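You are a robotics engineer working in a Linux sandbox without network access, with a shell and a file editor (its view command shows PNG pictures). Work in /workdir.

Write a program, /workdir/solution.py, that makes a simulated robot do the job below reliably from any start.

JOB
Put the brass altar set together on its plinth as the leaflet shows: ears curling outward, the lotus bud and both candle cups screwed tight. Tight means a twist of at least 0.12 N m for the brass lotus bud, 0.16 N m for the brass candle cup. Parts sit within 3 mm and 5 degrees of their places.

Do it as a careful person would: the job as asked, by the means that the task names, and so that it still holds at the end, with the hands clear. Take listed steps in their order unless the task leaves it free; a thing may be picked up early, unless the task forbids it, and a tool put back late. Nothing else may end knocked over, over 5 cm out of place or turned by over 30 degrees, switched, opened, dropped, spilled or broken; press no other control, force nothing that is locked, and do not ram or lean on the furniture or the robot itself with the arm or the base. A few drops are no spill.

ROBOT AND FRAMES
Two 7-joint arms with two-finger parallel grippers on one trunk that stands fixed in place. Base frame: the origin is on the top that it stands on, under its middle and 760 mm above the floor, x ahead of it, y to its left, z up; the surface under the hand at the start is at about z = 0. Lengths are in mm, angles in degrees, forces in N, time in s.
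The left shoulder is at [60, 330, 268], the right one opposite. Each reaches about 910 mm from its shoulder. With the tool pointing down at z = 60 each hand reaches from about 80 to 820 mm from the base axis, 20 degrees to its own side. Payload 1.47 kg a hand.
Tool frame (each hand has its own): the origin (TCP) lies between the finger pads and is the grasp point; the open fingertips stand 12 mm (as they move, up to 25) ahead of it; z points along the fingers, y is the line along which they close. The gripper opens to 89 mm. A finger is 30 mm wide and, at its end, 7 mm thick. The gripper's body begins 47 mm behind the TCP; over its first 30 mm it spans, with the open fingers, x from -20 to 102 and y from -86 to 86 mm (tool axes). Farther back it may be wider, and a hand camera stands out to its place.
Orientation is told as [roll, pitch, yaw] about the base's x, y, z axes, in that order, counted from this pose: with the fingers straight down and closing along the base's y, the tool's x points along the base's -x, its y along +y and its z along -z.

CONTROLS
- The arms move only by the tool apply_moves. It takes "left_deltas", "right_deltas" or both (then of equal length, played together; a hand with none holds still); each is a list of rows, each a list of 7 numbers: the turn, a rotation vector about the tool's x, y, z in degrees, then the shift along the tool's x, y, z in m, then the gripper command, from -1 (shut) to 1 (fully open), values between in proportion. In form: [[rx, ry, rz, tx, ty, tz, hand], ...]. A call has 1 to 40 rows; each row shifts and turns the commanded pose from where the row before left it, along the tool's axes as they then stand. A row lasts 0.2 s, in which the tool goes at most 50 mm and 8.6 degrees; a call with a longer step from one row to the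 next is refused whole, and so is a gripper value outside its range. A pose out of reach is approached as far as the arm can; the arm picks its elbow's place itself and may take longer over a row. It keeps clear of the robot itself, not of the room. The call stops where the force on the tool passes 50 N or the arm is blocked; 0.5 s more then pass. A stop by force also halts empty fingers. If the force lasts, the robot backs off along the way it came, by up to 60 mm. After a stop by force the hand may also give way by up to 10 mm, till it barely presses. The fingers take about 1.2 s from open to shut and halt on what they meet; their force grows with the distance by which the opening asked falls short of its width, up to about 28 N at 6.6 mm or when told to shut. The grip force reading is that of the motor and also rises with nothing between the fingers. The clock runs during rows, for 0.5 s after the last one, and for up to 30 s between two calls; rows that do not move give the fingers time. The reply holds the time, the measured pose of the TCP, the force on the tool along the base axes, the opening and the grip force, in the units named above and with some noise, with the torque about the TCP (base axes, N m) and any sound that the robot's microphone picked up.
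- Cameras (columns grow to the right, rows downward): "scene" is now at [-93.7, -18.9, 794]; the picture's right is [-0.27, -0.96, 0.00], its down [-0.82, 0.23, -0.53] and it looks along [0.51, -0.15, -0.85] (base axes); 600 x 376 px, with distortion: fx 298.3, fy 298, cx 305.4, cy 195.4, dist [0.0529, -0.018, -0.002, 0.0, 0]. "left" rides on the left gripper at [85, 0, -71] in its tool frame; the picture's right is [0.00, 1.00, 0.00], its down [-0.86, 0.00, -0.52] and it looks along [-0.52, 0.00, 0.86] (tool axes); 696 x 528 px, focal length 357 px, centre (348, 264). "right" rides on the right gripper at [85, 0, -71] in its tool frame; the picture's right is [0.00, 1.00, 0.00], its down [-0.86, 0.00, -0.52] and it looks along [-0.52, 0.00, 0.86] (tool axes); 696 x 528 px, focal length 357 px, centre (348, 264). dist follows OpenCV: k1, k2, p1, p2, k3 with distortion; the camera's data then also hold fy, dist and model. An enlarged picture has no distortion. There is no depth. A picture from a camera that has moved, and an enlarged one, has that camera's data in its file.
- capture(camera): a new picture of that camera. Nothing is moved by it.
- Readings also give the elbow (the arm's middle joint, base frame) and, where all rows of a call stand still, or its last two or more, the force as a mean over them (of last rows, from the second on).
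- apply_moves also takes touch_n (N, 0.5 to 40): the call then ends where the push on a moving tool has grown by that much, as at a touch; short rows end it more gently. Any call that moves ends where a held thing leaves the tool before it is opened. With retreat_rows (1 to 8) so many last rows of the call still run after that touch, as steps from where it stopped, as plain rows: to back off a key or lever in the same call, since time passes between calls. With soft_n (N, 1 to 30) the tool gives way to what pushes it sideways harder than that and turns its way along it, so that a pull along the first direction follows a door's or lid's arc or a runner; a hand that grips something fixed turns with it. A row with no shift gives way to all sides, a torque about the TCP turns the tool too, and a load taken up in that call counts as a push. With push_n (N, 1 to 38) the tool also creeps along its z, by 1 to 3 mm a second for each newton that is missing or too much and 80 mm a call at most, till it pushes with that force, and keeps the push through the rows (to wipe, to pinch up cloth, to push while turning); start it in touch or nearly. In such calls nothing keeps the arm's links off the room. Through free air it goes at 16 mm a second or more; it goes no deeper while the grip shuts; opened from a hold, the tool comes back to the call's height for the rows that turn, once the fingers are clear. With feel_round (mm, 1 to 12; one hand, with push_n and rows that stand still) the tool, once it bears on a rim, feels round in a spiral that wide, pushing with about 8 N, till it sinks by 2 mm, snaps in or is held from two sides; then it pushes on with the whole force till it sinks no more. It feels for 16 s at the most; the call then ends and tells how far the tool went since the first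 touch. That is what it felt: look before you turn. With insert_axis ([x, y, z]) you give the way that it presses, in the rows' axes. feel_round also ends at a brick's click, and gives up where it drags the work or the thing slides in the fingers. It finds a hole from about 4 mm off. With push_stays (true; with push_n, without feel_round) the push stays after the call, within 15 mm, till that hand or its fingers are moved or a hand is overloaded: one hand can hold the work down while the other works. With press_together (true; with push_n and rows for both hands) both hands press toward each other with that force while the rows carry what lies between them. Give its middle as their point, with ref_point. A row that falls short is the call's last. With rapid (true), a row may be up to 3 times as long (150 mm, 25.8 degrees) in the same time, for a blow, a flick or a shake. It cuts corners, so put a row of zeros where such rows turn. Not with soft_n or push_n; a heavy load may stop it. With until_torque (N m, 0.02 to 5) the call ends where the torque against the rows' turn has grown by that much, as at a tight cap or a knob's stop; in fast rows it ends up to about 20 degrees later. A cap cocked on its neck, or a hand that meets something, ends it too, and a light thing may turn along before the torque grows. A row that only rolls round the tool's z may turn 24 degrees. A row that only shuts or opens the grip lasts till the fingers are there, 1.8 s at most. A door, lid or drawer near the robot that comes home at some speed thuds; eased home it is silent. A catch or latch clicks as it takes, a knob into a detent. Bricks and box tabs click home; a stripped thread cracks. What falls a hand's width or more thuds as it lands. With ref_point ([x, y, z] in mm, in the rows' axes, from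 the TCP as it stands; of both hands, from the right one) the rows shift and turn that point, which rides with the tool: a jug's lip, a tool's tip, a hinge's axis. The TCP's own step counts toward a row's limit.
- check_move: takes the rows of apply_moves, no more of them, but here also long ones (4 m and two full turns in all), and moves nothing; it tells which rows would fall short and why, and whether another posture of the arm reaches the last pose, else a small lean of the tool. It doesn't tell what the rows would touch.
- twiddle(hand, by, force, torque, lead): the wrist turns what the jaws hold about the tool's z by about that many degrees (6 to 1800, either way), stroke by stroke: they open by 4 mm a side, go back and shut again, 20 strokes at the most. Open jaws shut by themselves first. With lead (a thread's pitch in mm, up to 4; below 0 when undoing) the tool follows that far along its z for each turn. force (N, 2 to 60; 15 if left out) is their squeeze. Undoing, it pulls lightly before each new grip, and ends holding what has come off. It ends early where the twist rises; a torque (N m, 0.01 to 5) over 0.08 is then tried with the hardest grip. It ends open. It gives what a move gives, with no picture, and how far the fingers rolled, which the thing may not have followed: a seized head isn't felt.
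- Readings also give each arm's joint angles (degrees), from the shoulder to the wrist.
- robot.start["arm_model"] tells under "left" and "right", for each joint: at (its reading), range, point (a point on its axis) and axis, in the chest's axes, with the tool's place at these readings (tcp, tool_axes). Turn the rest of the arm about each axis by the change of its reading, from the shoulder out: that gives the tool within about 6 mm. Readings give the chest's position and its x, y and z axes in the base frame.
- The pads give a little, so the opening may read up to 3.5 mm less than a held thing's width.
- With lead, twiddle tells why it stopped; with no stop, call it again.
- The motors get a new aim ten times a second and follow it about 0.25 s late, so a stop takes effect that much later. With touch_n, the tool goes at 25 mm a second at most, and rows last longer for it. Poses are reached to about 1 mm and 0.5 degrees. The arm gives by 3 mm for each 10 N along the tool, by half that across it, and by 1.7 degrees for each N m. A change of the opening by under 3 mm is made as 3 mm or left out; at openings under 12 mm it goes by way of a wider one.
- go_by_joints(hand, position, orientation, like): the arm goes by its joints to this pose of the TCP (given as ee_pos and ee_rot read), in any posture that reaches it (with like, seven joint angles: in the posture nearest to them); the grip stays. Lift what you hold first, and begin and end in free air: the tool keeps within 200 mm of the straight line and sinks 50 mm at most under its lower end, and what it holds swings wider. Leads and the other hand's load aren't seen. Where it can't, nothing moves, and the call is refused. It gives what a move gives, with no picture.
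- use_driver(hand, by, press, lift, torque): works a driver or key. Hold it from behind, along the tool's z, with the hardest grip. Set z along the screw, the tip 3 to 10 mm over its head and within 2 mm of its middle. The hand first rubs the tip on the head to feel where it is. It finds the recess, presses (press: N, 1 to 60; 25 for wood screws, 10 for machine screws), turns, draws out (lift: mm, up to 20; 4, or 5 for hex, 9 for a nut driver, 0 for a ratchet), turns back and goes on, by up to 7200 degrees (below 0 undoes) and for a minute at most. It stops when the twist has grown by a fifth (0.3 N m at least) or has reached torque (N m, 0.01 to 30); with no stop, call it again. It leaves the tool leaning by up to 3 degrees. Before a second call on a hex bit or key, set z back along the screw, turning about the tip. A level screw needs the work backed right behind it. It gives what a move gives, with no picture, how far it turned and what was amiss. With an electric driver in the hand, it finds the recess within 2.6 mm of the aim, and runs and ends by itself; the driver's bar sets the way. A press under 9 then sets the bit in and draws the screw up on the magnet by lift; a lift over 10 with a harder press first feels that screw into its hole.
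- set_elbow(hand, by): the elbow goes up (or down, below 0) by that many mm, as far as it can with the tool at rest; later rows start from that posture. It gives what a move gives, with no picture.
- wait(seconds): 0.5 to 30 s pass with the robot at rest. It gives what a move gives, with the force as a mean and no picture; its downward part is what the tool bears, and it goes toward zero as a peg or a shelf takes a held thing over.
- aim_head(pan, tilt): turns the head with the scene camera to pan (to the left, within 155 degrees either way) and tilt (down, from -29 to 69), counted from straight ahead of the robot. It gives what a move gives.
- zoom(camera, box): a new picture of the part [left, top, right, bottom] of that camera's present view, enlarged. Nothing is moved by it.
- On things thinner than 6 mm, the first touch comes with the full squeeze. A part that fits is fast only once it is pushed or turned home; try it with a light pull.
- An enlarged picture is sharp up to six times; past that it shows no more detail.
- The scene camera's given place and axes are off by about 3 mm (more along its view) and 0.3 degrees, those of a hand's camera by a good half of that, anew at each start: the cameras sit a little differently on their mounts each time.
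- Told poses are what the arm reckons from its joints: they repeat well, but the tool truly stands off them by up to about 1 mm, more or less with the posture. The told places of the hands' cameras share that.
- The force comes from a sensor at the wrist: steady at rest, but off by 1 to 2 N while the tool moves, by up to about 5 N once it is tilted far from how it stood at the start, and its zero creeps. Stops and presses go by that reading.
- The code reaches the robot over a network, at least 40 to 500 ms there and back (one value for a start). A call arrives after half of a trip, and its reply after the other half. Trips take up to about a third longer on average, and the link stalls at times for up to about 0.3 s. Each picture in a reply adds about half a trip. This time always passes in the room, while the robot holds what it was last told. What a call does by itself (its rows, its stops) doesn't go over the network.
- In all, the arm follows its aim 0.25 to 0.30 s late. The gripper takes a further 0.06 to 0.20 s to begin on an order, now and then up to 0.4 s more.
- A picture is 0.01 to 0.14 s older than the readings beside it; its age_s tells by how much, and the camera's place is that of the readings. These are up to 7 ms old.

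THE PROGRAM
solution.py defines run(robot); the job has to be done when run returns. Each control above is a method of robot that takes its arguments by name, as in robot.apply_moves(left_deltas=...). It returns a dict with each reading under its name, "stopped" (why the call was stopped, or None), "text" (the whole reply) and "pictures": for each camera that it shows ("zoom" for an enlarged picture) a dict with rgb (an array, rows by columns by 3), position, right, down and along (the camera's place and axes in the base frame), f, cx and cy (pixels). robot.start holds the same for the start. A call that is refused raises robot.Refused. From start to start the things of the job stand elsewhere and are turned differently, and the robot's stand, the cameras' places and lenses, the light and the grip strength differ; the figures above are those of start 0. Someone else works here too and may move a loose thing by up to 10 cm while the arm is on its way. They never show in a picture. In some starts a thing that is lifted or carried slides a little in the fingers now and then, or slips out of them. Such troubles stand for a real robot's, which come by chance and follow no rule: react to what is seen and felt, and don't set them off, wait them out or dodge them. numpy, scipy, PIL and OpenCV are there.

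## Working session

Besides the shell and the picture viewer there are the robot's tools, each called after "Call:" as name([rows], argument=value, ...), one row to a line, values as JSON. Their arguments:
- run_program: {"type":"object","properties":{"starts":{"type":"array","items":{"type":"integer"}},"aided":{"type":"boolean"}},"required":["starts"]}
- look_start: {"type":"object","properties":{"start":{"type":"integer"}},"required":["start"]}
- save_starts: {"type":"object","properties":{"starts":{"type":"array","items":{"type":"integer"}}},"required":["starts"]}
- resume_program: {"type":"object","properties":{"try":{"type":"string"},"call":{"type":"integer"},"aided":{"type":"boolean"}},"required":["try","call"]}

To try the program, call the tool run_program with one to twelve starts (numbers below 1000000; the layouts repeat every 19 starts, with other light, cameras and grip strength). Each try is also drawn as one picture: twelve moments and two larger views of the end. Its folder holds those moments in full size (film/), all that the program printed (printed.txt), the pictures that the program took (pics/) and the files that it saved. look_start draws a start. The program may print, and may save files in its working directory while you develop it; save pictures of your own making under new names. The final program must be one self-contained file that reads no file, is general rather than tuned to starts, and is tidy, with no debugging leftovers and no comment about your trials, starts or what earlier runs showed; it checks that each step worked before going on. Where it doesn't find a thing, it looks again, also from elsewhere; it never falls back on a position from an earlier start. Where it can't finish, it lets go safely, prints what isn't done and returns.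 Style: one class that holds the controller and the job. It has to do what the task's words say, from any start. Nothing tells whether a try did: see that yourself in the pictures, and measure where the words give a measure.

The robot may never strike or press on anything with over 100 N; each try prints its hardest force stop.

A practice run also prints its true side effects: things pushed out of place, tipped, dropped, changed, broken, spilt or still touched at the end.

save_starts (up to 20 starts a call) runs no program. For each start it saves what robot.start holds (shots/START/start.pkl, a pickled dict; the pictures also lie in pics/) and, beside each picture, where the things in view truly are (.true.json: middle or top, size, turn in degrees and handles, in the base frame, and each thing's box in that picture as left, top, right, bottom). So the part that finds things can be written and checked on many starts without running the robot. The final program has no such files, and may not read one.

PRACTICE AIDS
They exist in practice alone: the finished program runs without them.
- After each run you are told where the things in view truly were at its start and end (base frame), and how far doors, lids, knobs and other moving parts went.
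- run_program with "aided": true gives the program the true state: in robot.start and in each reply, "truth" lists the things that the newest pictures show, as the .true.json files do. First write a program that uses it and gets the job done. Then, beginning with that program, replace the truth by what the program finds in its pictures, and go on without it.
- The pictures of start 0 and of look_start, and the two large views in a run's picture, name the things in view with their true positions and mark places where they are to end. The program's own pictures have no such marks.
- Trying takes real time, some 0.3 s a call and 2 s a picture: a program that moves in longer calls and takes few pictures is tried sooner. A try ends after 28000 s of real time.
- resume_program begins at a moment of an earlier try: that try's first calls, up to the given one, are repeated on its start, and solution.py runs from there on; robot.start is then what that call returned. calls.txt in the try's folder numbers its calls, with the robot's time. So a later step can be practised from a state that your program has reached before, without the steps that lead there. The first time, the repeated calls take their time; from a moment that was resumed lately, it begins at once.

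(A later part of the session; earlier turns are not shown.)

```bash
cd /workdir && sed -n 520,980p src/p4_job.py
```

```text
        at = np.r_[thing.shape.middle[:2], thing.shape.points[:, 2].max()] if at is None else at
        for _ in range(3):
            point = moved(thing.pose, at) if tilt_of(thing.pose) < 10 else middle_of(thing)
            if thing.kind == 'ear' and thing.host:
                facing = heading(thing.pose[:3, 1]), heading(-thing.pose[:3, 1])
            flat = thing.kind == 'plinth'
            self.trying = self.lookout(point, facing or [heading(self.hand.arm.points[0] - point)], 60 * flat)
            self.travel(self.trying)
            view = self.look(point, 85) if flat else self.look(middle_of(thing), thing.shape.radius * 0.8 + 14)
            if self.measure(thing, [view]):
                return view
            self.failures.append(self.trying)
            base = thing
            while base.host:
                base = base.host
            self.search(base)
        raise RuntimeError(f'the {thing.kind} cannot be made out')

    # ------------------------------------------------------------ planning

    def effort(self, hand, poses, points, maps):
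        """The cost of tool poses: strain, crowding, and nearness to poses that failed before."""
        poses = np.asarray(poses)
        costs = strain(hand.arm, poses)
        fine = np.isfinite(costs)
        if fine.any():
            costs[fine] += crowding(maps, hand.posts, swept(poses[fine], points))
        for failed in self.failures:
            costs += 8 * (norm((poses - failed)[:, :3] * (1, 1, 1, 0.015), axis=(1, 2)) < 0.7)
        return costs

    def plan(self, thing, options, goals):
        """The cheapest hand, grip and goal for a thing; goals gives an option's poses for it and their costs."""
        maps = self.maps(thing)
        best = Record(cost=DEAREST)
        for hand, width in product(self.by_rank(), sorted({option.width for option in options})):
            skin = np.vstack([hand_shape(width + room).skin for room in (0, FINGER_ROOM)])
            alike = [option for option in options if option.width == width]
            taking = self.effort(hand, [thing.pose @ option.grip for option in alike], skin, maps)
            taking += 40 * (hand is not self.builder)
            costs = np.where(taking < 110, taking, np.inf) + [option.cost for option in alike]
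            for i in np.argsort(costs)[:24]:
                if costs[i] < best.cost:
                    poses, extra = goals(alike[i])
                    totals = costs[i] + extra + self.effort(hand, poses @ alike[i].grip, skin, maps)
                    if totals.min() < best.cost:
                        best = Record(cost=totals.min(), hand=hand, grip=alike[i].grip, width=width,
                                      goal=poses[totals.argmin()], awkward=taking[i] > 36)
        return best if best.cost < DEAREST else None

    def plan_seating(self, thing, seat, options):
        """Plans to take a part straight to its seat."""
        places = np.array([self.built[seat.host].pose @ seat.pose @ spin for spin in symmetries(thing.kind)])
        return self.plan(thing, options, lambda _: (places, norm(turn_of(inv(thing.pose) @ places), axis=1) / 200))

    def free_places(self, thing, maps):
        """Frames on free spots of the table in easy reach, and their costs for a thing."""
        shoulder = shift(*self.builder.arm.points[0, :2], 0)
        spots = np.array([moved(shoulder @ turn(0, 0, azimuth), (radius, 0, 0))
                          for azimuth in range(-70, 71, 5) for radius in range(290, 561, 30)])
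        room = under(ndimage.distance_transform_edt(maps[0] == 0), spots) * CELL
        costs = norm(spots - middle_of(thing), axis=1) / 80 + np.maximum(thing.shape.radius + 50 - room, 0) / 3
        chosen = []
        for i in np.argsort(costs):
            if len(chosen) < 10 and all(norm(spots[i] - spots[j]) > 65 for j in chosen):
                chosen.append(i)
        costs[room < thing.shape.radius + 10] = np.inf
        places = np.array([shift(*spots[i]) @ turn(0, 0, yaw) for i in chosen for yaw in range(0, 360, 20)])
        return places, np.repeat(costs[chosen], 18) + norm(turn_of(places), axis=1) / 100

    def plan_standing(self, thing, options):
        """Plans to stand a part on a free spot."""
        places, extra = self.free_places(thing, self.maps(thing))
        return self.plan(thing, options, lambda option: (places @ option.turned, extra))

    def plan_shifting(self, thing, wished=(), least=0):
        """Plans to move a part some least way to a free spot, turned so that one of the wished grips suits it there."""
        maps, level = self.maps(thing), self.level_at(middle_of(thing))
        places, extra = self.free_places(thing, maps)
        poses = places @ shift(*-middle_of(thing)[:2], -level) @ thing.pose
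        extra[norm(places[:, :2, 3] - middle_of(thing)[:2], axis=1) < least] = np.inf
        then = [self.effort(self.builder, poses @ option.grip, hand_shape(option.width + FINGER_ROOM).skin, maps)
                for option in wished]
        extra += np.min(then + [np.full(len(poses), 60)], 0) * bool(wished)
        return self.plan(thing, shifting_grips(thing, level), lambda _: (poses, extra))

    def next_grips(self, thing, seat):
        """The grips for the next move of a part, and whether that leads to its seat or only stands it up."""
        if tilt_of(thing.pose) < 10:
            return top_grips(thing.kind), True
        level = self.level_at(middle_of(thing))
        if thing.kind != 'ear':
            return righting_grips(thing, level), False
        # An ear cannot stand, so a leaning hand seats it; tipped onto its other face, it lets the hand lean the other way.
        options = righting_grips(thing, level)
        costs = self.effort(self.builder, [self.built[seat.host].pose @ seat.pose @ option.grip for option in options],
                            hand_shape(LYING_HOLDS['ear'].width + FINGER_ROOM).skin, self.maps(thing))
        if costs.min() > 100:
            return righting_grips(thing, level, [-14]), False
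        return [option for option, cost in zip(options, costs) if cost < costs.min() + 25], True

    def plan_next(self, thing, seat):
        """The next move of a part, and whether it leads to its seat; an awkward part is shifted first."""
        options, to_seat = self.next_grips(thing, seat)
        direct = self.plan_seating(thing, seat, options) if to_seat else self.plan_standing(thing, options)
        if direct and (thing.shifted or not direct.awkward) or thing.host:
            return direct, to_seat
        lying = tilt_of(thing.pose) > 10
        shifting = self.plan_shifting(thing, options[:3] if lying else ())
        if not shifting or direct and lying and shifting.awkward:
            return direct, to_seat
        thing.shifted = True
        return shifting, False

    def blockers(self, thing):
        """The loose parts round a thing that can be moved away, nearest first."""
        def gap(other):
            return norm(middle_of(other) - middle_of(thing)) - other.shape.radius - thing.shape.radius

        parts = [other for other in self.beside(thing) if other.kind in HOLDS and not (other.host or other.shifted)]
        return sorted((other for other in parts if gap(other) < 50), key=gap)

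    # ------------------------------------------------------------ handling

    def reach_for(self, thing, plan, view):
        """Brings the open fingers round a thing, and looks once more that it is between them."""
        self.open_to(plan.width + FINGER_ROOM)
        if self.approach(raised(thing.pose @ plan.grip, 6)):
            return False
        near = self.look(middle_of(thing), thing.shape.radius * 0.8 + 10)
        spread = np.minimum(resting_spread(thing), (2, 2, 0.3, 0.1, 0.1, 2))
        close = fit(thing, [near], self.beside(thing), spread, reaches=(3, 2, 1))
        if close.match < 0.45 and close.count > 15:
            return False
        if not lies_flat(thing):
            thing.pose = fit(thing, [view, near], self.beside(thing), spread, reaches=(2, 1, 1)).pose
            return not self.settle(thing.pose @ plan.grip)
        thing.pose = close.pose
        if not self.settle(raised(thing.pose @ plan.grip, 3)):  # a flat thing is taken right at the table top
            self.creep(raised(self.tool(), -9), 3)
        self.follow([raised(self.tool(), 0.7)])
        return (self.tool() - thing.pose @ plan.grip)[2, 3] < 2

    def grip(self, thing, width):
        self.open_to(0)
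        if abs(self.reading('opening') - width) > 3:
            raise RuntimeError(f'the fingers missed the {thing.kind}')

    def pick(self, thing, plan):
        self.grip(thing, plan.width)
        local = inv(self.tool()) @ thing.pose
        local[1, 3] -= moved(local, plan.grip[:3, 3])[1]
        self.held = Record(thing=thing, local=local, width=plan.width, slot=thing.host and thing.pose)
        thing.host = None
        self.follow([raised(self.tool(), 22)], pace=4)

    def set_down(self, goal):
        """Lowers the held part to a pose in which it rests, and lets go of it."""
        thing, width = self.held.thing, self.held.width
        self.cruise(goal @ inv(self.held.local))
        self.fit_held()
        pose = goal @ inv(self.held.local)
        if not (self.approach(raised(pose, 20)) or self.creep(raised(pose, -20), 3)):
            raise RuntimeError(f'the {thing.kind} did not meet the table')
        thing.pose, self.held = goal, None
        self.open_to(width + FINGER_ROOM)

    def hover(self, seat, plan, doubtful):
        """Brings the held part just over its seat, measuring both; gives the part's place on its host."""
        thing, host = self.held.thing, self.built[seat.host]
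        entry = seat.pose[:3, 3] + (0, 0, seat.depth)
        across = heading(self.built['plinth'].pose[:3, 1])
        facing = [heading((plan.goal @ plan.grip)[:3, 1]) - 90] if seat.host == 'plinth' else [across, across + 180]
        places = np.array([seat.pose @ spin for spin in symmetries(thing.kind)])
        for attempt in range(4):
            view = self.examine(host, entry, facing)
            self.fit_held(0.03 if doubtful or attempt else 0.25)
            poses = host.pose @ places @ inv(self.held.local)
            costs = self.effort(self.hand, poses, hand_shape(plan.width + FINGER_ROOM).skin, self.maps())
            best = np.argmin(costs + norm(turn_of(inv(self.tool()) @ poses), axis=1) / 60)
            self.trying, self.held.weight = poses[best], -self.reading('wrist_force')[2]
            if costs[best] > 120:
                raise RuntimeError(f'the seat of the {thing.kind} is out of reach')
            touched = self.approach(raised(poses[best], seat.depth + 12))
            near = self.look(moved(host.pose, entry if seat.host == 'plinth' else (entry + host.shape.middle) / 2), 75)
            if not touched and self.measure(host, [near], 0.4, False) and self.measure(host, [view, near]):
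                return places[best]
            self.withdraw(15)
        raise RuntimeError(f'the {thing.kind} cannot be brought over its seat')

    def withdraw(self, by):
        """Lifts the held part slowly; a part that is wedged is let straighten itself first."""
        self.follow([raised(self.tool(), 3)], pace=1.5)
        if -self.reading('wrist_force')[2] > self.held.weight + 1.3:
            self.follow([raised(self.tool(), -3)], pace=1.5)
            kind, width, self.held = self.held.thing.kind, self.held.width, None
            self.open_to(width + FINGER_ROOM)
            raise RuntimeError(f'the {kind} was wedged in its seat')
        self.follow([raised(self.tool(), by)], pace=3)

    def insert(self, name, plan):
        """Puts the held part into its seat, feeling for it if need be, and checks by touch that it is down."""
        seat, thing = SEATS[name], self.held.thing
        host, rest = self.built[seat.host], THREADS[thing.kind].length if thing.kind in THREADS else 0
        entered, down = rest + 0.6 * (seat.depth - rest), rest + max(2, (seat.depth - rest) / 3)

        def height():
            return (self.tool() @ self.held.local - host.pose @ seat.pose)[2, 3]

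        for attempt in range(5):
            place = self.hover(seat, plan, attempt > 0)
            if not self.settle(raised(host.pose @ place @ inv(self.held.local), seat.depth + 3)):
                self.creep(raised(self.tool(), rest - 4 - height()), 3.5)
            if attempt and entered < height() < seat.depth + 3:
                self.call('apply_moves', **self.deltas([[0] * 6] * 3), push_n=5, feel_round=1 + attempt,
                          insert_axis=(-self.tool()[2, :3]).tolist())
            if height() < entered and self.creep(raised(self.tool(), rest - 6 - height()), 6) and height() < down:
                self.built[name], thing.host, thing.pose, self.held = thing, host, host.pose @ place, None
                return
            self.withdraw(max(seat.depth + 2 - height(), 2))
        raise RuntimeError(f'the {thing.kind} does not go into its seat')

    def stroke(self, thing, final):
        """Turns a part on its stud, pressing it down so that its base cannot spin; gives the twist it took."""
        width = HOLDS[thing.kind].width
        back = -140 - self.reading('joint angles')[6]
        self.follow([self.tool() @ turn(0, 0, back * share) for share in (1 / 3, 2 / 3, 1)], sweep=23)
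        grips = [thing.pose @ option.grip for option in top_grips(thing.kind)]
        if self.settle(max(grips, key=lambda grip: grip[:3, 0] @ self.tool()[:3, 0])):
            raise RuntimeError(f'the {thing.kind} is not where it was')
        self.grip(thing, width)
        height, zero, twists = self.tool()[2, 3], self.reading('wrist_torque')[2], []
        for push in range(9, 20) if final else [7]:
            rows = [[0, 0, 2, 0, 0, 0]] * 5 if final else [[0] * 6] + [[0, 0, 23, 0, 0, 0]] * 12
            self.call('apply_moves', **self.deltas(rows), push_n=push)
            twists.append(self.reading('wrist_torque')[2] - zero)
            if self.tool()[2, 3] < height - 4:  # the fingers slide down the part
                break
        self.call('apply_moves', **self.deltas([[0] * 6] * 4), push_n=1)
        self.open_to(width + FINGER_ROOM)
        return np.mean(sorted(twists)[-3:])

    def screw(self, name):
        """Runs a part down its thread till it resists, then tightens it with a growing push."""
        thing, twist_felt = self.built[name], 0
        for _ in range(18):
            final = twist_felt > 0.045
            twist_felt = self.stroke(thing, final)
            if final and twist_felt >= THREADS[thing.kind].twist + 0.04:
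                self.tight.add(name)
                return
        raise RuntimeError(f'the {name} does not get tight')

    # ------------------------------------------------------------ the job

    def failures_at(self, thing):
        return sum(norm(pose[:2, 3] - middle_of(thing)[:2]) < 30 for pose in self.failures)

    def choose(self, kind):
        """The loose thing that most likely is a part of this kind, and gave the least trouble."""
        found = [thing for thing in self.loose() if thing.kind == kind or thing.kind in look_alikes(kind) and not thing.sure]
        if not found:
            raise RuntimeError(f'no {kind} is in sight')
        return min(found, key=lambda thing: (thing.askew, thing.kind != kind, self.failures_at(thing), not thing.sure))

    def take(self, thing, plan, view):
        """Picks a thing up as planned; tells whether it was still there."""
        self.trying = thing.pose @ plan.grip
        if plan.hand is not self.hand:
            self.use(plan.hand)
            self.travel(self.trying)
        if not self.reach_for(thing, plan, view):
            self.failures.append(self.trying)
            return False
        self.pick(thing, plan)
        self.trying = plan.goal @ plan.grip
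        return True

    def plan_drag(self, thing):
        """The hand and pose that press on a part with shut fingertips, and the pull toward the open."""
        maps, level = self.maps(thing), self.level_at(middle_of(thing))
        pulls = ring(35, 0)
        ways = np.linspace(0, pulls, 7, axis=1)[:, 1:, None] + moved(thing.pose, thing.shape.points)
        gaps = [norm(ways[..., :2] - at, axis=-1) - radius for at, radius, *_ in self.hand.posts[1:]]
        gaps.append(under(ndimage.distance_transform_edt(maps[0] <= level + 1), ways) * CELL)
        pull = shift(*pulls[np.log(np.maximum(np.min(gaps, 0), 0.2)).sum((1, 2)).argmax()])
        spots = [(*moved(thing.pose, (0, 0, share * thing.shape.middle[2]))[:2], level + 7) for share in (1, 0.8, 1.2)]
        stances = (0, 0), (0, -9), (0, 9), (25, -14), (-25, 14), (-45, 14)
        poses = np.array([tool_pose(spot, yaw, lean) @ shift(offset, 0, -fingertip(0))
                          for (lean, offset), spot, yaw in product(stances, spots, range(0, 360, 15))])
        for hand in self.by_rank():
            costs = sum(self.effort(hand, ends, hand_shape(0).skin, maps) for ends in (poses, pull @ poses))
            if costs.min() < DEAREST:
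                return Record(hand=hand, pose=poses[np.argmin(costs + 40 * (1 + poses[:, 2, 2]))], pull=pull)
        return None

    def drag(self, thing):
        """Draws a part out into the open under the shut fingertips; tells whether that could be done."""
        plan = self.plan_drag(thing)
        if not plan:
            return False
        self.use(plan.hand)
        self.travel(plan.pose)
        self.open_to(0)
        self.failures.append(plan.pose)  # a second try presses elsewhere
        height = np.ptp(moved(thing.pose, thing.shape.points)[:, 2])
        if self.approach(raised(plan.pose, -6)) and (self.tool() - plan.pose)[2, 3] < height:
            self.call('apply_moves', **self.deltas(self.rows([plan.pull @ self.tool()], 3, 1)), push_n=4,
                      insert_axis=(-self.tool()[2, :3]).tolist())
            thing.pose, thing.askew = plan.pull @ thing.pose, False
        self.follow([raised(self.tool(), 25)], pace=5)
        self.open_to(40)
        return True

    def make_room(self, thing):
        """Frees a part that cannot be gripped, by moving a neighbour or the part itself."""
        for other in self.blockers(thing):
            view, other.shifted = self.examine(other), True
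            plan = self.plan_shifting(other, least=100)
            if plan and self.take(other, plan, view):
                self.set_down(plan.goal)
                return
        if tilt_of(thing.pose) < 10 or not self.drag(thing):
            self.failures.append(shift(*middle_of(thing)))
            raise RuntimeError(f'the {thing.kind} cannot be gripped where it lies')

    def mount(self, name):
        """Brings a part to its seat, first standing it up within reach if need be."""
        seat = SEATS[name]
        for _ in range(10):
            thing = self.choose(seat.kind)
            if thing.askew or thing.kind in self.fallen and tilt_of(thing.pose) > 10 and self.failures_at(thing) > 2:
                self.drag(thing)
            self.use(self.builder)
            view = self.examine(thing)
            if thing.kind != seat.kind:
                continue
            plan, to_seat = self.plan_next(thing, seat)
            if not plan:
                self.make_room(thing)
            elif self.take(thing, plan, view):
                if to_seat:
                    self.begun.add(name)
                    self.insert(name, plan)
                    self.open_to(plan.width + FINGER_ROOM)
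                    return
                self.set_down(plan.goal)
        raise RuntimeError(f'the {seat.kind} does not stay where it can be taken')

    def look_at_seat(self, name):
        """Looks whether a part that was lost on its way has fallen into its seat."""
        seat = SEATS[name]
        host = self.built[seat.host]
        self.use(self.builder)
        thing = self.add(seat.kind, host.pose @ seat.pose, host)
        across = heading(self.built['plinth'].pose[:3, 1])
        self.travel(self.lookout(middle_of(thing), [across, across + 180], gap=90, lean=30))
        view = self.look(middle_of(thing), thing.shape.radius + 15)
        if fit(thing, [view], self.beside(thing), (1, 1, 4 if seat.kind in THREADS else 1, 0.5, 0.5, 0.5)).match > 0.6:
            self.built[name] = thing
        else:
            self.things = self.beside(thing)

    def return_to(self, name):
        """Brings the fingers round a part that is in its seat."""
        thing, seat = self.built[name], SEATS[name]
        self.use(self.builder)
        self.examine(self.built['plinth'], moved(inv(self.built['plinth'].pose), middle_of(thing)) * (1, 1, 0.3))
        plan = self.plan_seating(thing, seat, top_grips(thing.kind))
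        if not plan or plan.hand is not self.hand:
            raise RuntimeError(f'the {name} is out of reach')
        self.open_to(plan.width + FINGER_ROOM)
        if self.approach(raised(thing.pose @ plan.grip, 4)):
            raise RuntimeError(f'the {name} is not where it was')

    def step(self, name):
        """Does one step of the leaflet, or what is left of it."""
        screwed = SEATS[name].kind in THREADS
        if name in self.begun and name not in self.built:
            self.begun.remove(name)
            self.look_at_seat(name)
        if name not in self.built:
            self.mount(name)
        elif screwed:
            self.return_to(name)
        if screwed:
            self.screw(name)
        self.trying = None

    def inspect(self):
        """Looks at the finished set from both sides; gives the parts that are not in their places."""
        plinth, views, faults = self.built['plinth'], [], []
        self.open_to(88)
        for side in (1, -1):
            at = moved(plinth.pose, (0, 0, 110))
            self.travel(self.lookout(at, [heading(side * plinth.pose[:3, 1])], 30, 190, 30))
            views.append(self.look(at, 145))
        seen = {'plinth': fit(plinth, views, self.beside(plinth), (3, 3, 1, 0.1, 0.1, 1)).pose}
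        for name, seat in SEATS.items():
            thing = self.built[name]
            result = fit(thing, views, self.beside(thing), (3, 3, 3, 0.3, 0.3, 0.01 if thing.kind in ROUND else 1))
            seen[name] = result.pose
            miss = moved(seen[name] - seen[seat.host] @ seat.pose, thing.shape.middle)
            if result.match < 0.35 or abs(miss).max() > 4:  # 3 mm are allowed, and the cameras err by 1
                faults.append(name)
        return faults

    def put_aside(self):
        """Puts an ear back into its slot, or sets a part down on a free spot, the way up that it is held."""
        if self.held.slot is not None:
            self.set_down(self.held.slot)
            return
        thing, maps = self.held.thing, self.maps()
        thing.pose = self.tool() @ self.held.local
        places, costs = self.free_places(thing, maps)
        goals = places @ resting(thing.kind, turn_of(thing.pose), 0, (0, 0, 0))
        self.set_down(goals[np.argmin(costs + self.effort(self.hand, goals @ inv(self.held.local),
                                                          hand_shape(self.held.width + FINGER_ROOM).skin, maps))])

    def let_go(self):
        """Sets down what the working hand still holds, opens it and lifts it clear."""
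        with suppress(RuntimeError, self.robot.Refused):
            if self.held:
                self.put_aside()
        with suppress(RuntimeError, self.robot.Refused):
            if self.held:
                self.creep(raised(self.tool(), -self.tool()[2, 3]))
        self.held = None
        with suppress(RuntimeError, self.robot.Refused):
            if self.hand.opening == 0:
                self.open_to(float(self.reading('opening')) + FINGER_ROOM)
            self.cruise(self.hub(self.tool()))

    def unfinished(self):
        return [name for name, seat in SEATS.items()
                if name not in self.built or seat.kind in THREADS and name not in self.tight]

    def run(self):
        faults = []
        for attempt in range(ATTEMPTS):
            try:
                self.survey(attempt)
                for name in self.unfinished():
                    self.step(name)
                earlier, faults = faults, self.inspect()
                if faults in ([], earlier):
                    break
            except (RuntimeError, self.robot.Refused) as trouble:
                print(f'Trouble: {trouble}.')
                if self.trying is not None:
                    self.failures.append(self.trying)
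                self.let_go()
        with suppress(RuntimeError, self.robot.Refused):
            self.park()
        left = self.unfinished() or faults
        print(f'Not done: {", ".join(left)}.' if left else 'The altar set is put together.')


def run(robot):
    AltarBuilder(robot).run()
```

```bash
cd /workdir && cat src/p2_vision.py
```

```text
# ---------------------------------------------------------------- pictures

def camera_pose(picture):
    pose = shift(*picture['position'])
    pose[:3, :3] = Rotation.from_matrix(np.transpose([picture[k] for k in ('right', 'down', 'along')])).as_matrix()
    return pose


def view_of(picture, correction):
    told = camera_pose(picture)
    return Record(told=told, pose=told @ correction, f=picture['f'],
                  centre=np.array([picture['cx'], picture['cy']]) - 0.5,
                  rgb=cv2.GaussianBlur(np.asarray(picture['rgb'], np.float32), (0, 0), 0.8))


def project(view, points):
    local = moved(inv(view.pose), points)
    return view.centre + view.f * local[..., :2] / np.maximum(local[..., 2:], 1)


def inside(view, pixels, margin=0):
    return ((pixels >= margin) & (pixels <= np.array(view.rgb.shape[1::-1]) - 1 - margin)).all(-1)


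def sample(image, pixels):
    return cv2.remap(np.asarray(image, np.float32), pixels.astype(np.float32), None, cv2.INTER_LINEAR)


def fill(image, pixels, value=1):
    hull = cv2.convexHull(np.round(np.clip(pixels, -2000, 2000) * 8).astype(np.int32))
    cv2.fillConvexPoly(image, hull, value, shift=3)


def disc(radius):
    return cv2.getStructuringElement(cv2.MORPH_ELLIPSE, (2 * radius + 1, 2 * radius + 1))


def silhouette(view, things, grow=0):
    mask = np.zeros(view.rgb.shape[:2], np.uint8)
    for thing in things:
        for piece in thing.shape.pieces:
            fill(mask, project(view, moved(thing.pose, piece)))
    return cv2.dilate(mask, np.ones((2 * grow + 1, 2 * grow + 1), np.uint8)) > 0


def chain_mask(view, chains):
    """The pixels that chains of balls cover; each chain has rows of x, y, z and radius."""
    mask = np.zeros(view.rgb.shape[:2], np.uint8)
    ball = unit(np.array(list(product((-1, 0, 1), repeat=3)), float))
    for link in (np.linspace(a, b, 12) for chain in chains for a, b in zip(chain, chain[1:])):
        for *centre, radius in link[moved(inv(view.pose), link[:, :3])[:, 2] > link[:, 3] + 20]:
            fill(mask, project(view, centre + radius * ball))
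    return mask > 0


def tones(rgb):
    """Redness, yellowness and brightness, as logarithms."""
    red, green, blue = np.moveaxis(np.log(rgb + 6), -1, 0)
    return red - green, green - blue, (red + green + blue) / 3


def table_tone(views):
    """The commonest pale colour in these views: the table under this light and camera."""
    red, yellow, bright = tones(np.vstack([view.rgb[::4, ::4].reshape(-1, 3) for view in views]))
    pale = bright > np.median(bright) - 0.4
    green, warm = (yellow - red)[pale], (yellow + red)[pale]
    level = np.percentile(green, 75)
    for _ in range(5):
        near = abs(green - level) < 0.03
        level = np.median(green[near])
    return (np.median(warm[near]) - level) / 2, (np.median(warm[near]) + level) / 2


def materials(view, table):
    """Masks of what each pixel is made of."""
    red, yellow, bright = tones(view.rgb)
    red, yellow = red - table[0], yellow - table[1]
    bare = (abs(cv2.blur(yellow - red, (3, 3))) < 0.045) & (abs(yellow + red) < 0.25)
    bare &= bright > np.percentile(bright, 75) - 0.8
    brass = (yellow > 0.36) & (red > 0.26 * yellow) & (yellow - red > 0.17)
    brass |= ndimage.binary_dilation(brass, np.ones((3, 3))) & (yellow > 0.22) & (yellow - red > 0.1)
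    wood = (red > 0.17) & (yellow > 0.17) & (abs(yellow - red) < 0.15)
    return {'table': ndimage.binary_opening(bare, np.ones((5, 5))),
            'brass': ndimage.binary_fill_holes(brass) & ~ndimage.binary_opening(bare, np.ones((9, 9))),
            'wood': ndimage.binary_opening(wood, np.ones((3, 3))),
            'rosewood': (red - yellow > 0.14) & (red > 0.17) & (yellow < 0.2)}


# ---------------------------------------------------------------- measuring by edges

def along_loop(view, loop, spacing):
    """Points along a closed line, with the picture's normals that point out of it."""
    pixels = project(view, loop)
    sides = np.roll(pixels, -1, 0) - pixels
    ends = np.r_[0, np.cumsum(norm(sides, axis=1))]
    at = np.arange(spacing / 2, ends[-1], spacing)
    side = np.searchsorted(ends, at) - 1
    share = ((at - ends[side]) / np.diff(ends)[side])[:, None]
    normals = sides[:, ::-1] * (1, -1)
    return (loop[side] * (1 - share) + np.roll(loop, -1, 0)[side] * share,
            unit(normals[side]) * np.sign((normals * pixels).sum()))


def outline(view, thing, others):
    """The visible edges of a thing: points, normals in the picture, and which are rims."""
    eye, shape = view.pose[:3, 3], thing.shape
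    spacing = max(3, view.f / norm(middle_of(thing) - eye) * min(shape.radius / 30, 2))
    loops = [moved(thing.pose, piece) for piece in shape.pieces]
    loops = [p[cv2.convexHull(project(view, p).astype(np.float32), returnPoints=False)[:, 0]] for p in loops]
    rims = [moved(thing.pose, rim) for rim in shape.rims] if tilt_of(thing.pose) < 30 else []
    lines = [along_loop(view, loop, spacing) for loop in loops + rims]
    points, normals = (np.vstack(part) for part in zip(*lines))
    rim = np.concatenate([np.full(len(line[0]), i >= len(loops)) for i, line in enumerate(lines)])
    keep = inside(view, project(view, points), 6)
    if shape.material != 'brass':
        keep &= moved(inv(thing.pose), points)[:, 2] > shape.points[:, 2].max() - 0.1
    out = normals @ view.pose[:3, :2].T
    for step in (0.2, 1.0):
        keep[keep] = rim[keep] | np.isinf(first_hit(thing, eye, (points + step * out)[keep]))
    keep[keep & rim] = first_hit(thing, eye, points[keep & rim]) > 0.99
    for other in others:
        beyond = first_hit(other, eye, (points + 1.2 * out)[keep])
        before = first_hit(other, eye, (points - 0.8 * out)[keep])
        alike = other.shape.material == shape.material
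        keep[keep] = (before > 0.995) & np.where(alike & ~rim[keep], np.isinf(beyond), beyond > 0.995)
    return points[keep], normals[keep], rim[keep]


def edges(view, thing, others, reach):
    """Searches a view for the thing's edges within reach of where they should be.

    Gives the model's points, the normals of the planes through the camera and the edges
    found, each point's distance from its plane, and whether an edge was found at all.
    """
    points, normals, rim = outline(view, thing, others)
    if not len(points):
        return points, points, np.zeros(0), np.zeros(0, bool)
    eye = view.pose[:3, 3]
    span = max(reach * view.f / norm(points.mean(0) - eye), 2.5)
    step = max(span / 14, 0.7)
    offsets = np.arange(-int(span / step) - 5, int(span / step) + 6) * step
    pixels = project(view, points)
    lines = pixels[:, None] + offsets[:, None] * normals[:, None]
    across = normals[:, None, ::-1] * (1, -1) * max(step, 1.2)
    limit = np.array(view.rgb.shape[1::-1]) - 1
    colours = sum(sample(view.rgb, np.clip(lines + k * across, 0, limit)) for k in (-1, 0, 1)) / 3
    slope = norm(colours[:, 5:-3] - colours[:, 3:-5], axis=-1)
    red, yellow, bright = tones(colours)
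    yellow = np.minimum(yellow - view.tone[1], 1 if thing.kind == 'ear' else 0.5)  # no edges within the brass
    tone = {'brass': yellow, 'rosewood': red - yellow, 'wood': red}[thing.shape.material]
    tone = np.where(rim[:, None], -bright, tone)
    score = slope * np.clip((tone[:, :-8] - tone[:, 8:] - 0.03) * 4, 0, 1)
    row, best = np.arange(len(points)), score[:, 1:-1].argmax(1) + 1
    low, peak, high = (slope[row, best + k] for k in (-1, 0, 1))
    between = np.clip((low - high) / np.minimum(2 * (low - 2 * peak + high), -1e-3), -1, 1)
    found = (pixels + (offsets[best + 4] + between * step)[:, None] * normals - view.centre) / view.f
    planes = unit(np.c_[normals, -(normals * found).sum(1)]) @ view.pose[:3, :3].T
    return points, planes, ((points - eye) * planes).sum(1), score[row, best] > 1.5


def leverage(points, planes, frame):
    """How the distances from the planes change with a small twist in a frame."""
    planes = planes @ frame[:3, :3]
    return np.c_[planes, np.radians(np.cross(moved(inv(frame), points), planes))]


def robust_step(slopes, gaps, weights, sofar, spread, scale):
    """The change of parameters that closes the gaps, with outliers played down."""
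    step = np.zeros(len(spread))
    for width in scale * np.array([4, 3, 2, 1.5, 1, 1, 1]):
        weighted = slopes.T * weights / (1 + ((gaps + slopes @ step) / width) ** 2) ** 2
        step = np.linalg.solve(weighted @ slopes + np.diag(spread ** -2.0), -weighted @ gaps - sofar / spread ** 2)
    return step


def fit(thing, views, others, spread, frame=None, reaches=(6, 4, 2, 1, 1)):
    """Fits a thing's pose to its edges; spread is how far each of its six freedoms may be off.

    Gives the pose, how many points of the outline are visible, the share of them that lie
    on an edge, and that share for the upper and lower ends of the outline alone.
    """
    frame = shift(*middle_of(thing)) if frame is None else frame
    trial, total = thing_of(thing.kind, thing.pose), np.zeros(7)
    spread = np.r_[spread, 0.02]  # the seventh freedom swells the outline, as blur and glare do
    for reach in reaches:
        seen = [edges(view, trial, others + view.blinds + view.held, reach) for view in views]
        points, planes, gaps, found = (np.concatenate(part) for part in zip(*seen))
        if found.sum() < 8:
            return Record(pose=thing.pose, count=len(found), match=0.0, ends=0.0)
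        slopes = np.c_[leverage(points, planes, frame @ twist(total[:6])), np.ones(len(gaps))]
        step = robust_step(slopes, gaps + total[6], found * 3000 / max(found.sum(), 100), total, spread, reach / 4)
        total += step
        trial.pose = frame @ twist(total[:6]) @ inv(frame) @ thing.pose
    tolerance = 0.3 + 0.5 * norm(middle_of(trial) - views[0].pose[:3, 3]) / views[0].f
    good = found & (abs(gaps + slopes[:, :6] @ step[:6]) < tolerance)
    ends = abs(planes @ views[0].pose[:3, 0]) < 0.7
    return Record(pose=trial.pose, count=len(good), match=good.mean(), ends=good[ends].sum() / max(ends.sum(), 1))


def fit_camera(views, things):
    """Finds how a camera sits off its told place, from views of the same standing things."""
    spread = np.r_[3, 3, 3, 0.3, 0.3, 0.3, np.tile([9, 9, 0.15, 0.02, 0.02, 5], len(things)),
                   np.tile([0.25, 0.25, 0.25, 0.02, 0.02, 0.02], len(views))]
    total = np.zeros((len(spread) // 6, 6))
    starts = [(shift(*middle_of(thing)), thing.pose) for thing in things]
    for reach in (8, 5, 3, 2, 1, 1):
        rows = []
        for (i, thing), (j, view) in product(enumerate(things, 1), enumerate(views, 1 + len(things))):
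            others = [other for other in things if other is not thing] + view.blinds
            points, planes, gaps, found = edges(view, thing, others, reach)
            slopes = np.zeros((len(points), len(total), 6))
            slopes[:, i] = leverage(points, planes, starts[i - 1][0])
            slopes[:, 0] = slopes[:, j] = -leverage(points, planes, view.pose)
            rows.append((slopes.reshape(-1, total.size), gaps, found * 8.0))
        total += robust_step(*map(np.concatenate, zip(*rows)), total.ravel(), spread, reach / 3).reshape(-1, 6)
        for thing, (frame, pose), six in zip(things, starts, total[1:]):
            thing.pose = frame @ twist(six) @ inv(frame) @ pose
        for view, six in zip(views, total[1 + len(things):]):
            view.pose = view.told @ twist(total[0]) @ twist(six)
    return twist(total[0])


# ---------------------------------------------------------------- finding things

CELL = 2.0
CORNER = np.array([-400.0, -1200.0])
CELLS = (1000, 800)


def cell_of(points):
    return (np.asarray(points)[..., :2] - CORNER) / CELL


def under(cells, points):
    """The values of a map, or of a stack of maps, under points."""
    column, row = np.moveaxis(np.clip(cell_of(points) + 0.5, 0, np.array(CELLS[::-1]) - 1).astype(int), -1, 0)
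    return cells[..., row, column]


def level_pixels(view, z, every=1):
    """Where a view sees the cells of the map at a height, as rows along y by columns along x."""
    y, x = np.ogrid[:CELLS[0]:every, :CELLS[1]:every]
    frame = (inv(view.pose) @ shift(*CORNER, z)).astype(np.float32)
    right, down, along = (np.float32(a * CELL * x) + np.float32(b * CELL * y) + c for a, b, _, c in frame[:3])
    return np.dstack([right, down]) * np.float32(view.f) / np.maximum(along, 1)[..., None] + np.float32(view.centre)


def shadow(view, kind, pose):
    """The cells of the table that a thing hides from a camera, and the corner of that patch."""
    eye, shape = view.pose[:3, 3], SHAPES[kind]
    points = moved(pose, shape.points)
    cells = cell_of(eye + (points - eye) * eye[2] / np.maximum(eye[2] - points[:, 2:], eye[2] / 4))
    corner = np.floor(cells.min(0)).astype(int)
    size = np.ceil(cells.max(0)).astype(int) - corner + 1
    patch = np.zeros(size[::-1] * 4, np.uint8)
    for part in np.split(cells - corner, np.cumsum([len(piece) for piece in shape.pieces[:-1]])):
        fill(patch, part * 4 + 1.5, 255)
    return cv2.resize(patch, size, interpolation=cv2.INTER_AREA) / np.float32(255), corner


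def cut(image, corner, size):
    return cv2.getRectSubPix(image, tuple(map(int, size)), tuple(map(float, corner + (np.array(size) - 1) / 2)))


def slide(views, maps, kind, pose, reach):
    """Slides a thing over the table to where its silhouettes cover the most evidence."""
    cells = int(reach / CELL)
    gains = 0
    for view, evidence in zip(views, maps):
        patch, corner = shadow(view, kind, pose)
        window = cut(evidence, corner - cells, np.array(patch.shape[::-1]) + 2 * cells)
        gains = gains + cv2.matchTemplate(window, patch, cv2.TM_CCORR)
    row, column = np.unravel_index(gains.argmax(), gains.shape)
    return gains.max(), shift((column - cells) * CELL, (row - cells) * CELL, 0) @ pose


def yaws_of(kind, rest):
    upright = abs(turn(*rest)[2, 2]) > 0.99
    if upright and kind in ROUND:
        return [0]
    whole = 180 if upright else 360
    return np.linspace(0, whole, int(np.radians(whole) * SHAPES[kind].radius / 8), endpoint=False)


def best_guess(views, maps, kinds, at, reach, askew):
    """The kind and resting pose that explain the most of the evidence near a place."""
    options = []
    for kind, rest in ((kind, rest) for kind in kinds for rest in (leaning_rests(kind) if askew else RESTS[kind])):
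        shadows = [shadow(view, kind, resting(kind, rest, 0, at)) for view in views]
        margin = int((reach + SHAPES[kind].radius / 2) / CELL)
        there = sum((cut(evidence, corner - margin, np.array(patch.shape[::-1]) + 2 * margin) > 0).sum()
                    for evidence, (patch, corner) in zip(maps, shadows))
        area = sum(patch.sum() for patch, _ in shadows)
        if there > 0.35 * area:
            options.append((area, kind, rest))
    best = Record(gain=0)
    for area, kind, rest in sorted(options, reverse=True):
        if area < best.gain:
            break
        poses = (resting(kind, rest, yaw, at) for yaw in yaws_of(kind, rest))
        pose = max((slide(views[:3], maps[:3], kind, pose, reach) for pose in poses), key=lambda found: found[0])[1]
        pivot = shift(*moved(pose, SHAPES[kind].middle))
        poses = (pivot @ turn(0, 0, k * 150 / SHAPES[kind].radius) @ inv(pivot) @ pose for k in (0, -1, 1, -2, 2))
        gain, pose = max((slide(views, maps, kind, pose, 10) for pose in poses), key=lambda found: found[0])
        shadows = [shadow(view, kind, pose) for view in views]
        seen = sum((patch * (cut(evidence, corner, patch.shape[::-1]) != 0)).sum()
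                   for evidence, (patch, corner) in zip(maps, shadows))
        if gain > max(best.gain, (0.25 if askew else 0.55) * seen) and seen > 0.45 * area:
            best = Record(gain=gain, thing=thing_of(kind, pose))
    return best


def evidence_for(view, material, known):
    """Per pixel: above 0 for unexplained material, below 0 for anything else, 0 where nothing is seen."""
    masks = view.materials
    own = masks[material]
    if material == 'rosewood':  # the parts hide much of the plinth
        own = own | masks['brass'] & (cv2.morphologyEx(np.uint8(own), cv2.MORPH_CLOSE, disc(45)) > 0)
    picture = np.select([own, masks['table'], masks['brass']], [1, -1, 0], -0.8)
    picture[view.blind | silhouette(view, [thing for thing in known if thing.shape.material == material], 3)] = 0
    return picture.astype(np.float32)


def detect(views, known, wanted, ground=lambda at: 0, askew=False):
    """Finds the wanted things, all of one material, where the known ones explain nothing.

    ground gives the height on which a thing would rest at a place, or None where none is sought.
    """
    groups, found, tried = [look_alikes(kind) for kind in wanted], [], set()
    pixels = [level_pixels(view, 0) for view in views]
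    levels = [[level_pixels(view, z, 2) for view in views] for z in (8, 38)]
    while groups:
        pictures = [evidence_for(view, SHAPES[wanted[0]].material, known + found) for view in views]
        maps = [sample(picture, at) for picture, at in zip(pictures, pixels)]
        spots = False
        for level in levels:
            votes = np.array([sample(picture, at) for picture, at in zip(pictures, level)])
            ayes = (votes > 0.5).sum(0)
            spots = spots | (ayes >= min(2, len(views))) & (ayes > 0.45 * (votes != 0).sum(0)) & (votes.min(0) > -0.95)
        kinds, guesses = sorted(set(sum(groups, ()))), []
        for rows, columns in ndimage.find_objects(ndimage.label(spots)[0]):
            ends = (columns.start, rows.start), (columns.stop, rows.stop)
            low, high = (np.array(ends) - 0.5) * 2 * CELL + CORNER
            at, size = (low + high) / 2, (high - low).max()
            if ends in tried or ground(at) is None or size < 0.4 * min(SHAPES[kind].radius for kind in kinds):
                continue
            shares = [np.mean(cut(evidence, cell_of(low).round() - 8, (high - low) / CELL + 16) != 0) for evidence in maps]
            use = [i for i in np.argsort(shares)[::-1][:5] if shares[i] > 0.5 * max(shares)]
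            guess = best_guess([views[i] for i in use], [maps[i] for i in use], kinds, (*at, ground(at)),
                               size / 2 + 12, askew)
            if guess.gain:
                guesses.append(guess)
            else:
                tried.add(ends)
        fresh = []
        for guess in sorted(guesses, key=lambda g: -g.gain):
            apart = all(norm(middle_of(guess.thing) - middle_of(other)) > other.shape.radius + 25 for other in fresh)
            if apart and look_alikes(guess.thing.kind) in groups:
                groups.remove(look_alikes(guess.thing.kind))
                fresh.append(guess.thing)
        if not fresh:
            break
        found += fresh
    return found


def resting_spread(thing):
    """How far a resting thing may be off in x, y, z and turned about them."""
    if abs(thing.pose[2, 2]) > 0.98:
        return 8, 8, 0.2, 0.1, 0.1, 0.01 if thing.kind in ROUND else 6
    return (8, 8, 0.01, 0.01, 0.01, 15) if lies_flat(thing) else (8, 8, 0.4, 2, 2, 15)


def pierced(view, pose):
    """Whether a pan's hole is seen at a pose; from above, a pan and the lid have the same outline."""
    _, yellow, bright = tones(sample(view.rgb, project(view, moved(pose, (0, 0, 2)))[None, None])[0, 0])
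    return yellow - view.tone[1] < 0.33 and bright > np.log(np.median(view.rgb)) - 1.1


def identify(views, guess, others, level, wanted):
    """Tells which of the wanted kinds a thing is and finds how it rests, from close views."""
    results = []
    at = (*middle_of(guess)[:2], level)
    for kind in (kind for kind in look_alikes(guess.kind) if kind in wanted):
        for rest in RESTS[kind]:
            if len(look_alikes(kind)) == 1:
                poses = [guess.pose] * (rest == RESTS[kind][0])
            else:
                poses = [resting(kind, rest, yaw, at) for yaw in yaws_of(kind, rest)[::2]]
            for pose in poses:
                trial = thing_of(kind, pose)
                result = fit(trial, views, others, resting_spread(trial), reaches=(9, 7, 5, 3, 2, 1, 1))
                odds = -0.12 * (rest[0] == 180) + (kind == 'pan') * (0.4 if pierced(views[0], result.pose) else -0.2)
                results.append(Record(kind=kind, odds=odds, **vars(result)))
    return max(results, key=lambda result: result.match + result.odds)


def support(views, thing, others):
    """The share of a thing's visible silhouette that has its colour; None where little is visible."""
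    agree = visible = whole = 0
    for view in views:
        mask = silhouette(view, [thing])
        whole = max(whole, shadow(view, thing.kind, thing.pose)[0].sum() * (CELL * view.f / view.pose[2, 3]) ** 2 / 2)
        if mask.any():
            mask &= ~view.blind & ~silhouette(view, [other for other in others if other.shape.material == 'brass'], 2)
            own = view.materials[thing.shape.material]
            bare = view.materials['table'] | view.materials['rosewood'] | view.materials['wood']
            agree += (mask & own).sum()
            visible += (mask & (own | bare)).sum()
    return agree / visible if visible > 0.3 * whole else None


def carve(views, things):
    """A map of how high unknown things may stand: space seen against the bare table is free."""
    marks = []
    for view in views:
        free = view.materials['table'] | silhouette(view, things, 9)
        marks.append(np.where(view.blind, 0, np.where(ndimage.binary_closing(free, np.ones((5, 5))) | free, -9, 1)))
    heights = unknown = 0
    for z in range(0, 300, 10):
        votes = np.array([sample(mark, level_pixels(view, z, 4)) for view, mark in zip(views, marks)])
        solid_here = votes.min(0) > -4
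        if z == 0:
            unknown = solid_here & (votes.max(0) > 0.5)
        heights = np.where(unknown & solid_here & ((heights == z) | ((votes > 0.5).sum(0) > 2)), z + 10, heights)
    return np.roll(np.kron(heights, np.ones((4, 4))), (-2, -2), (0, 1)).astype(np.float32)
```

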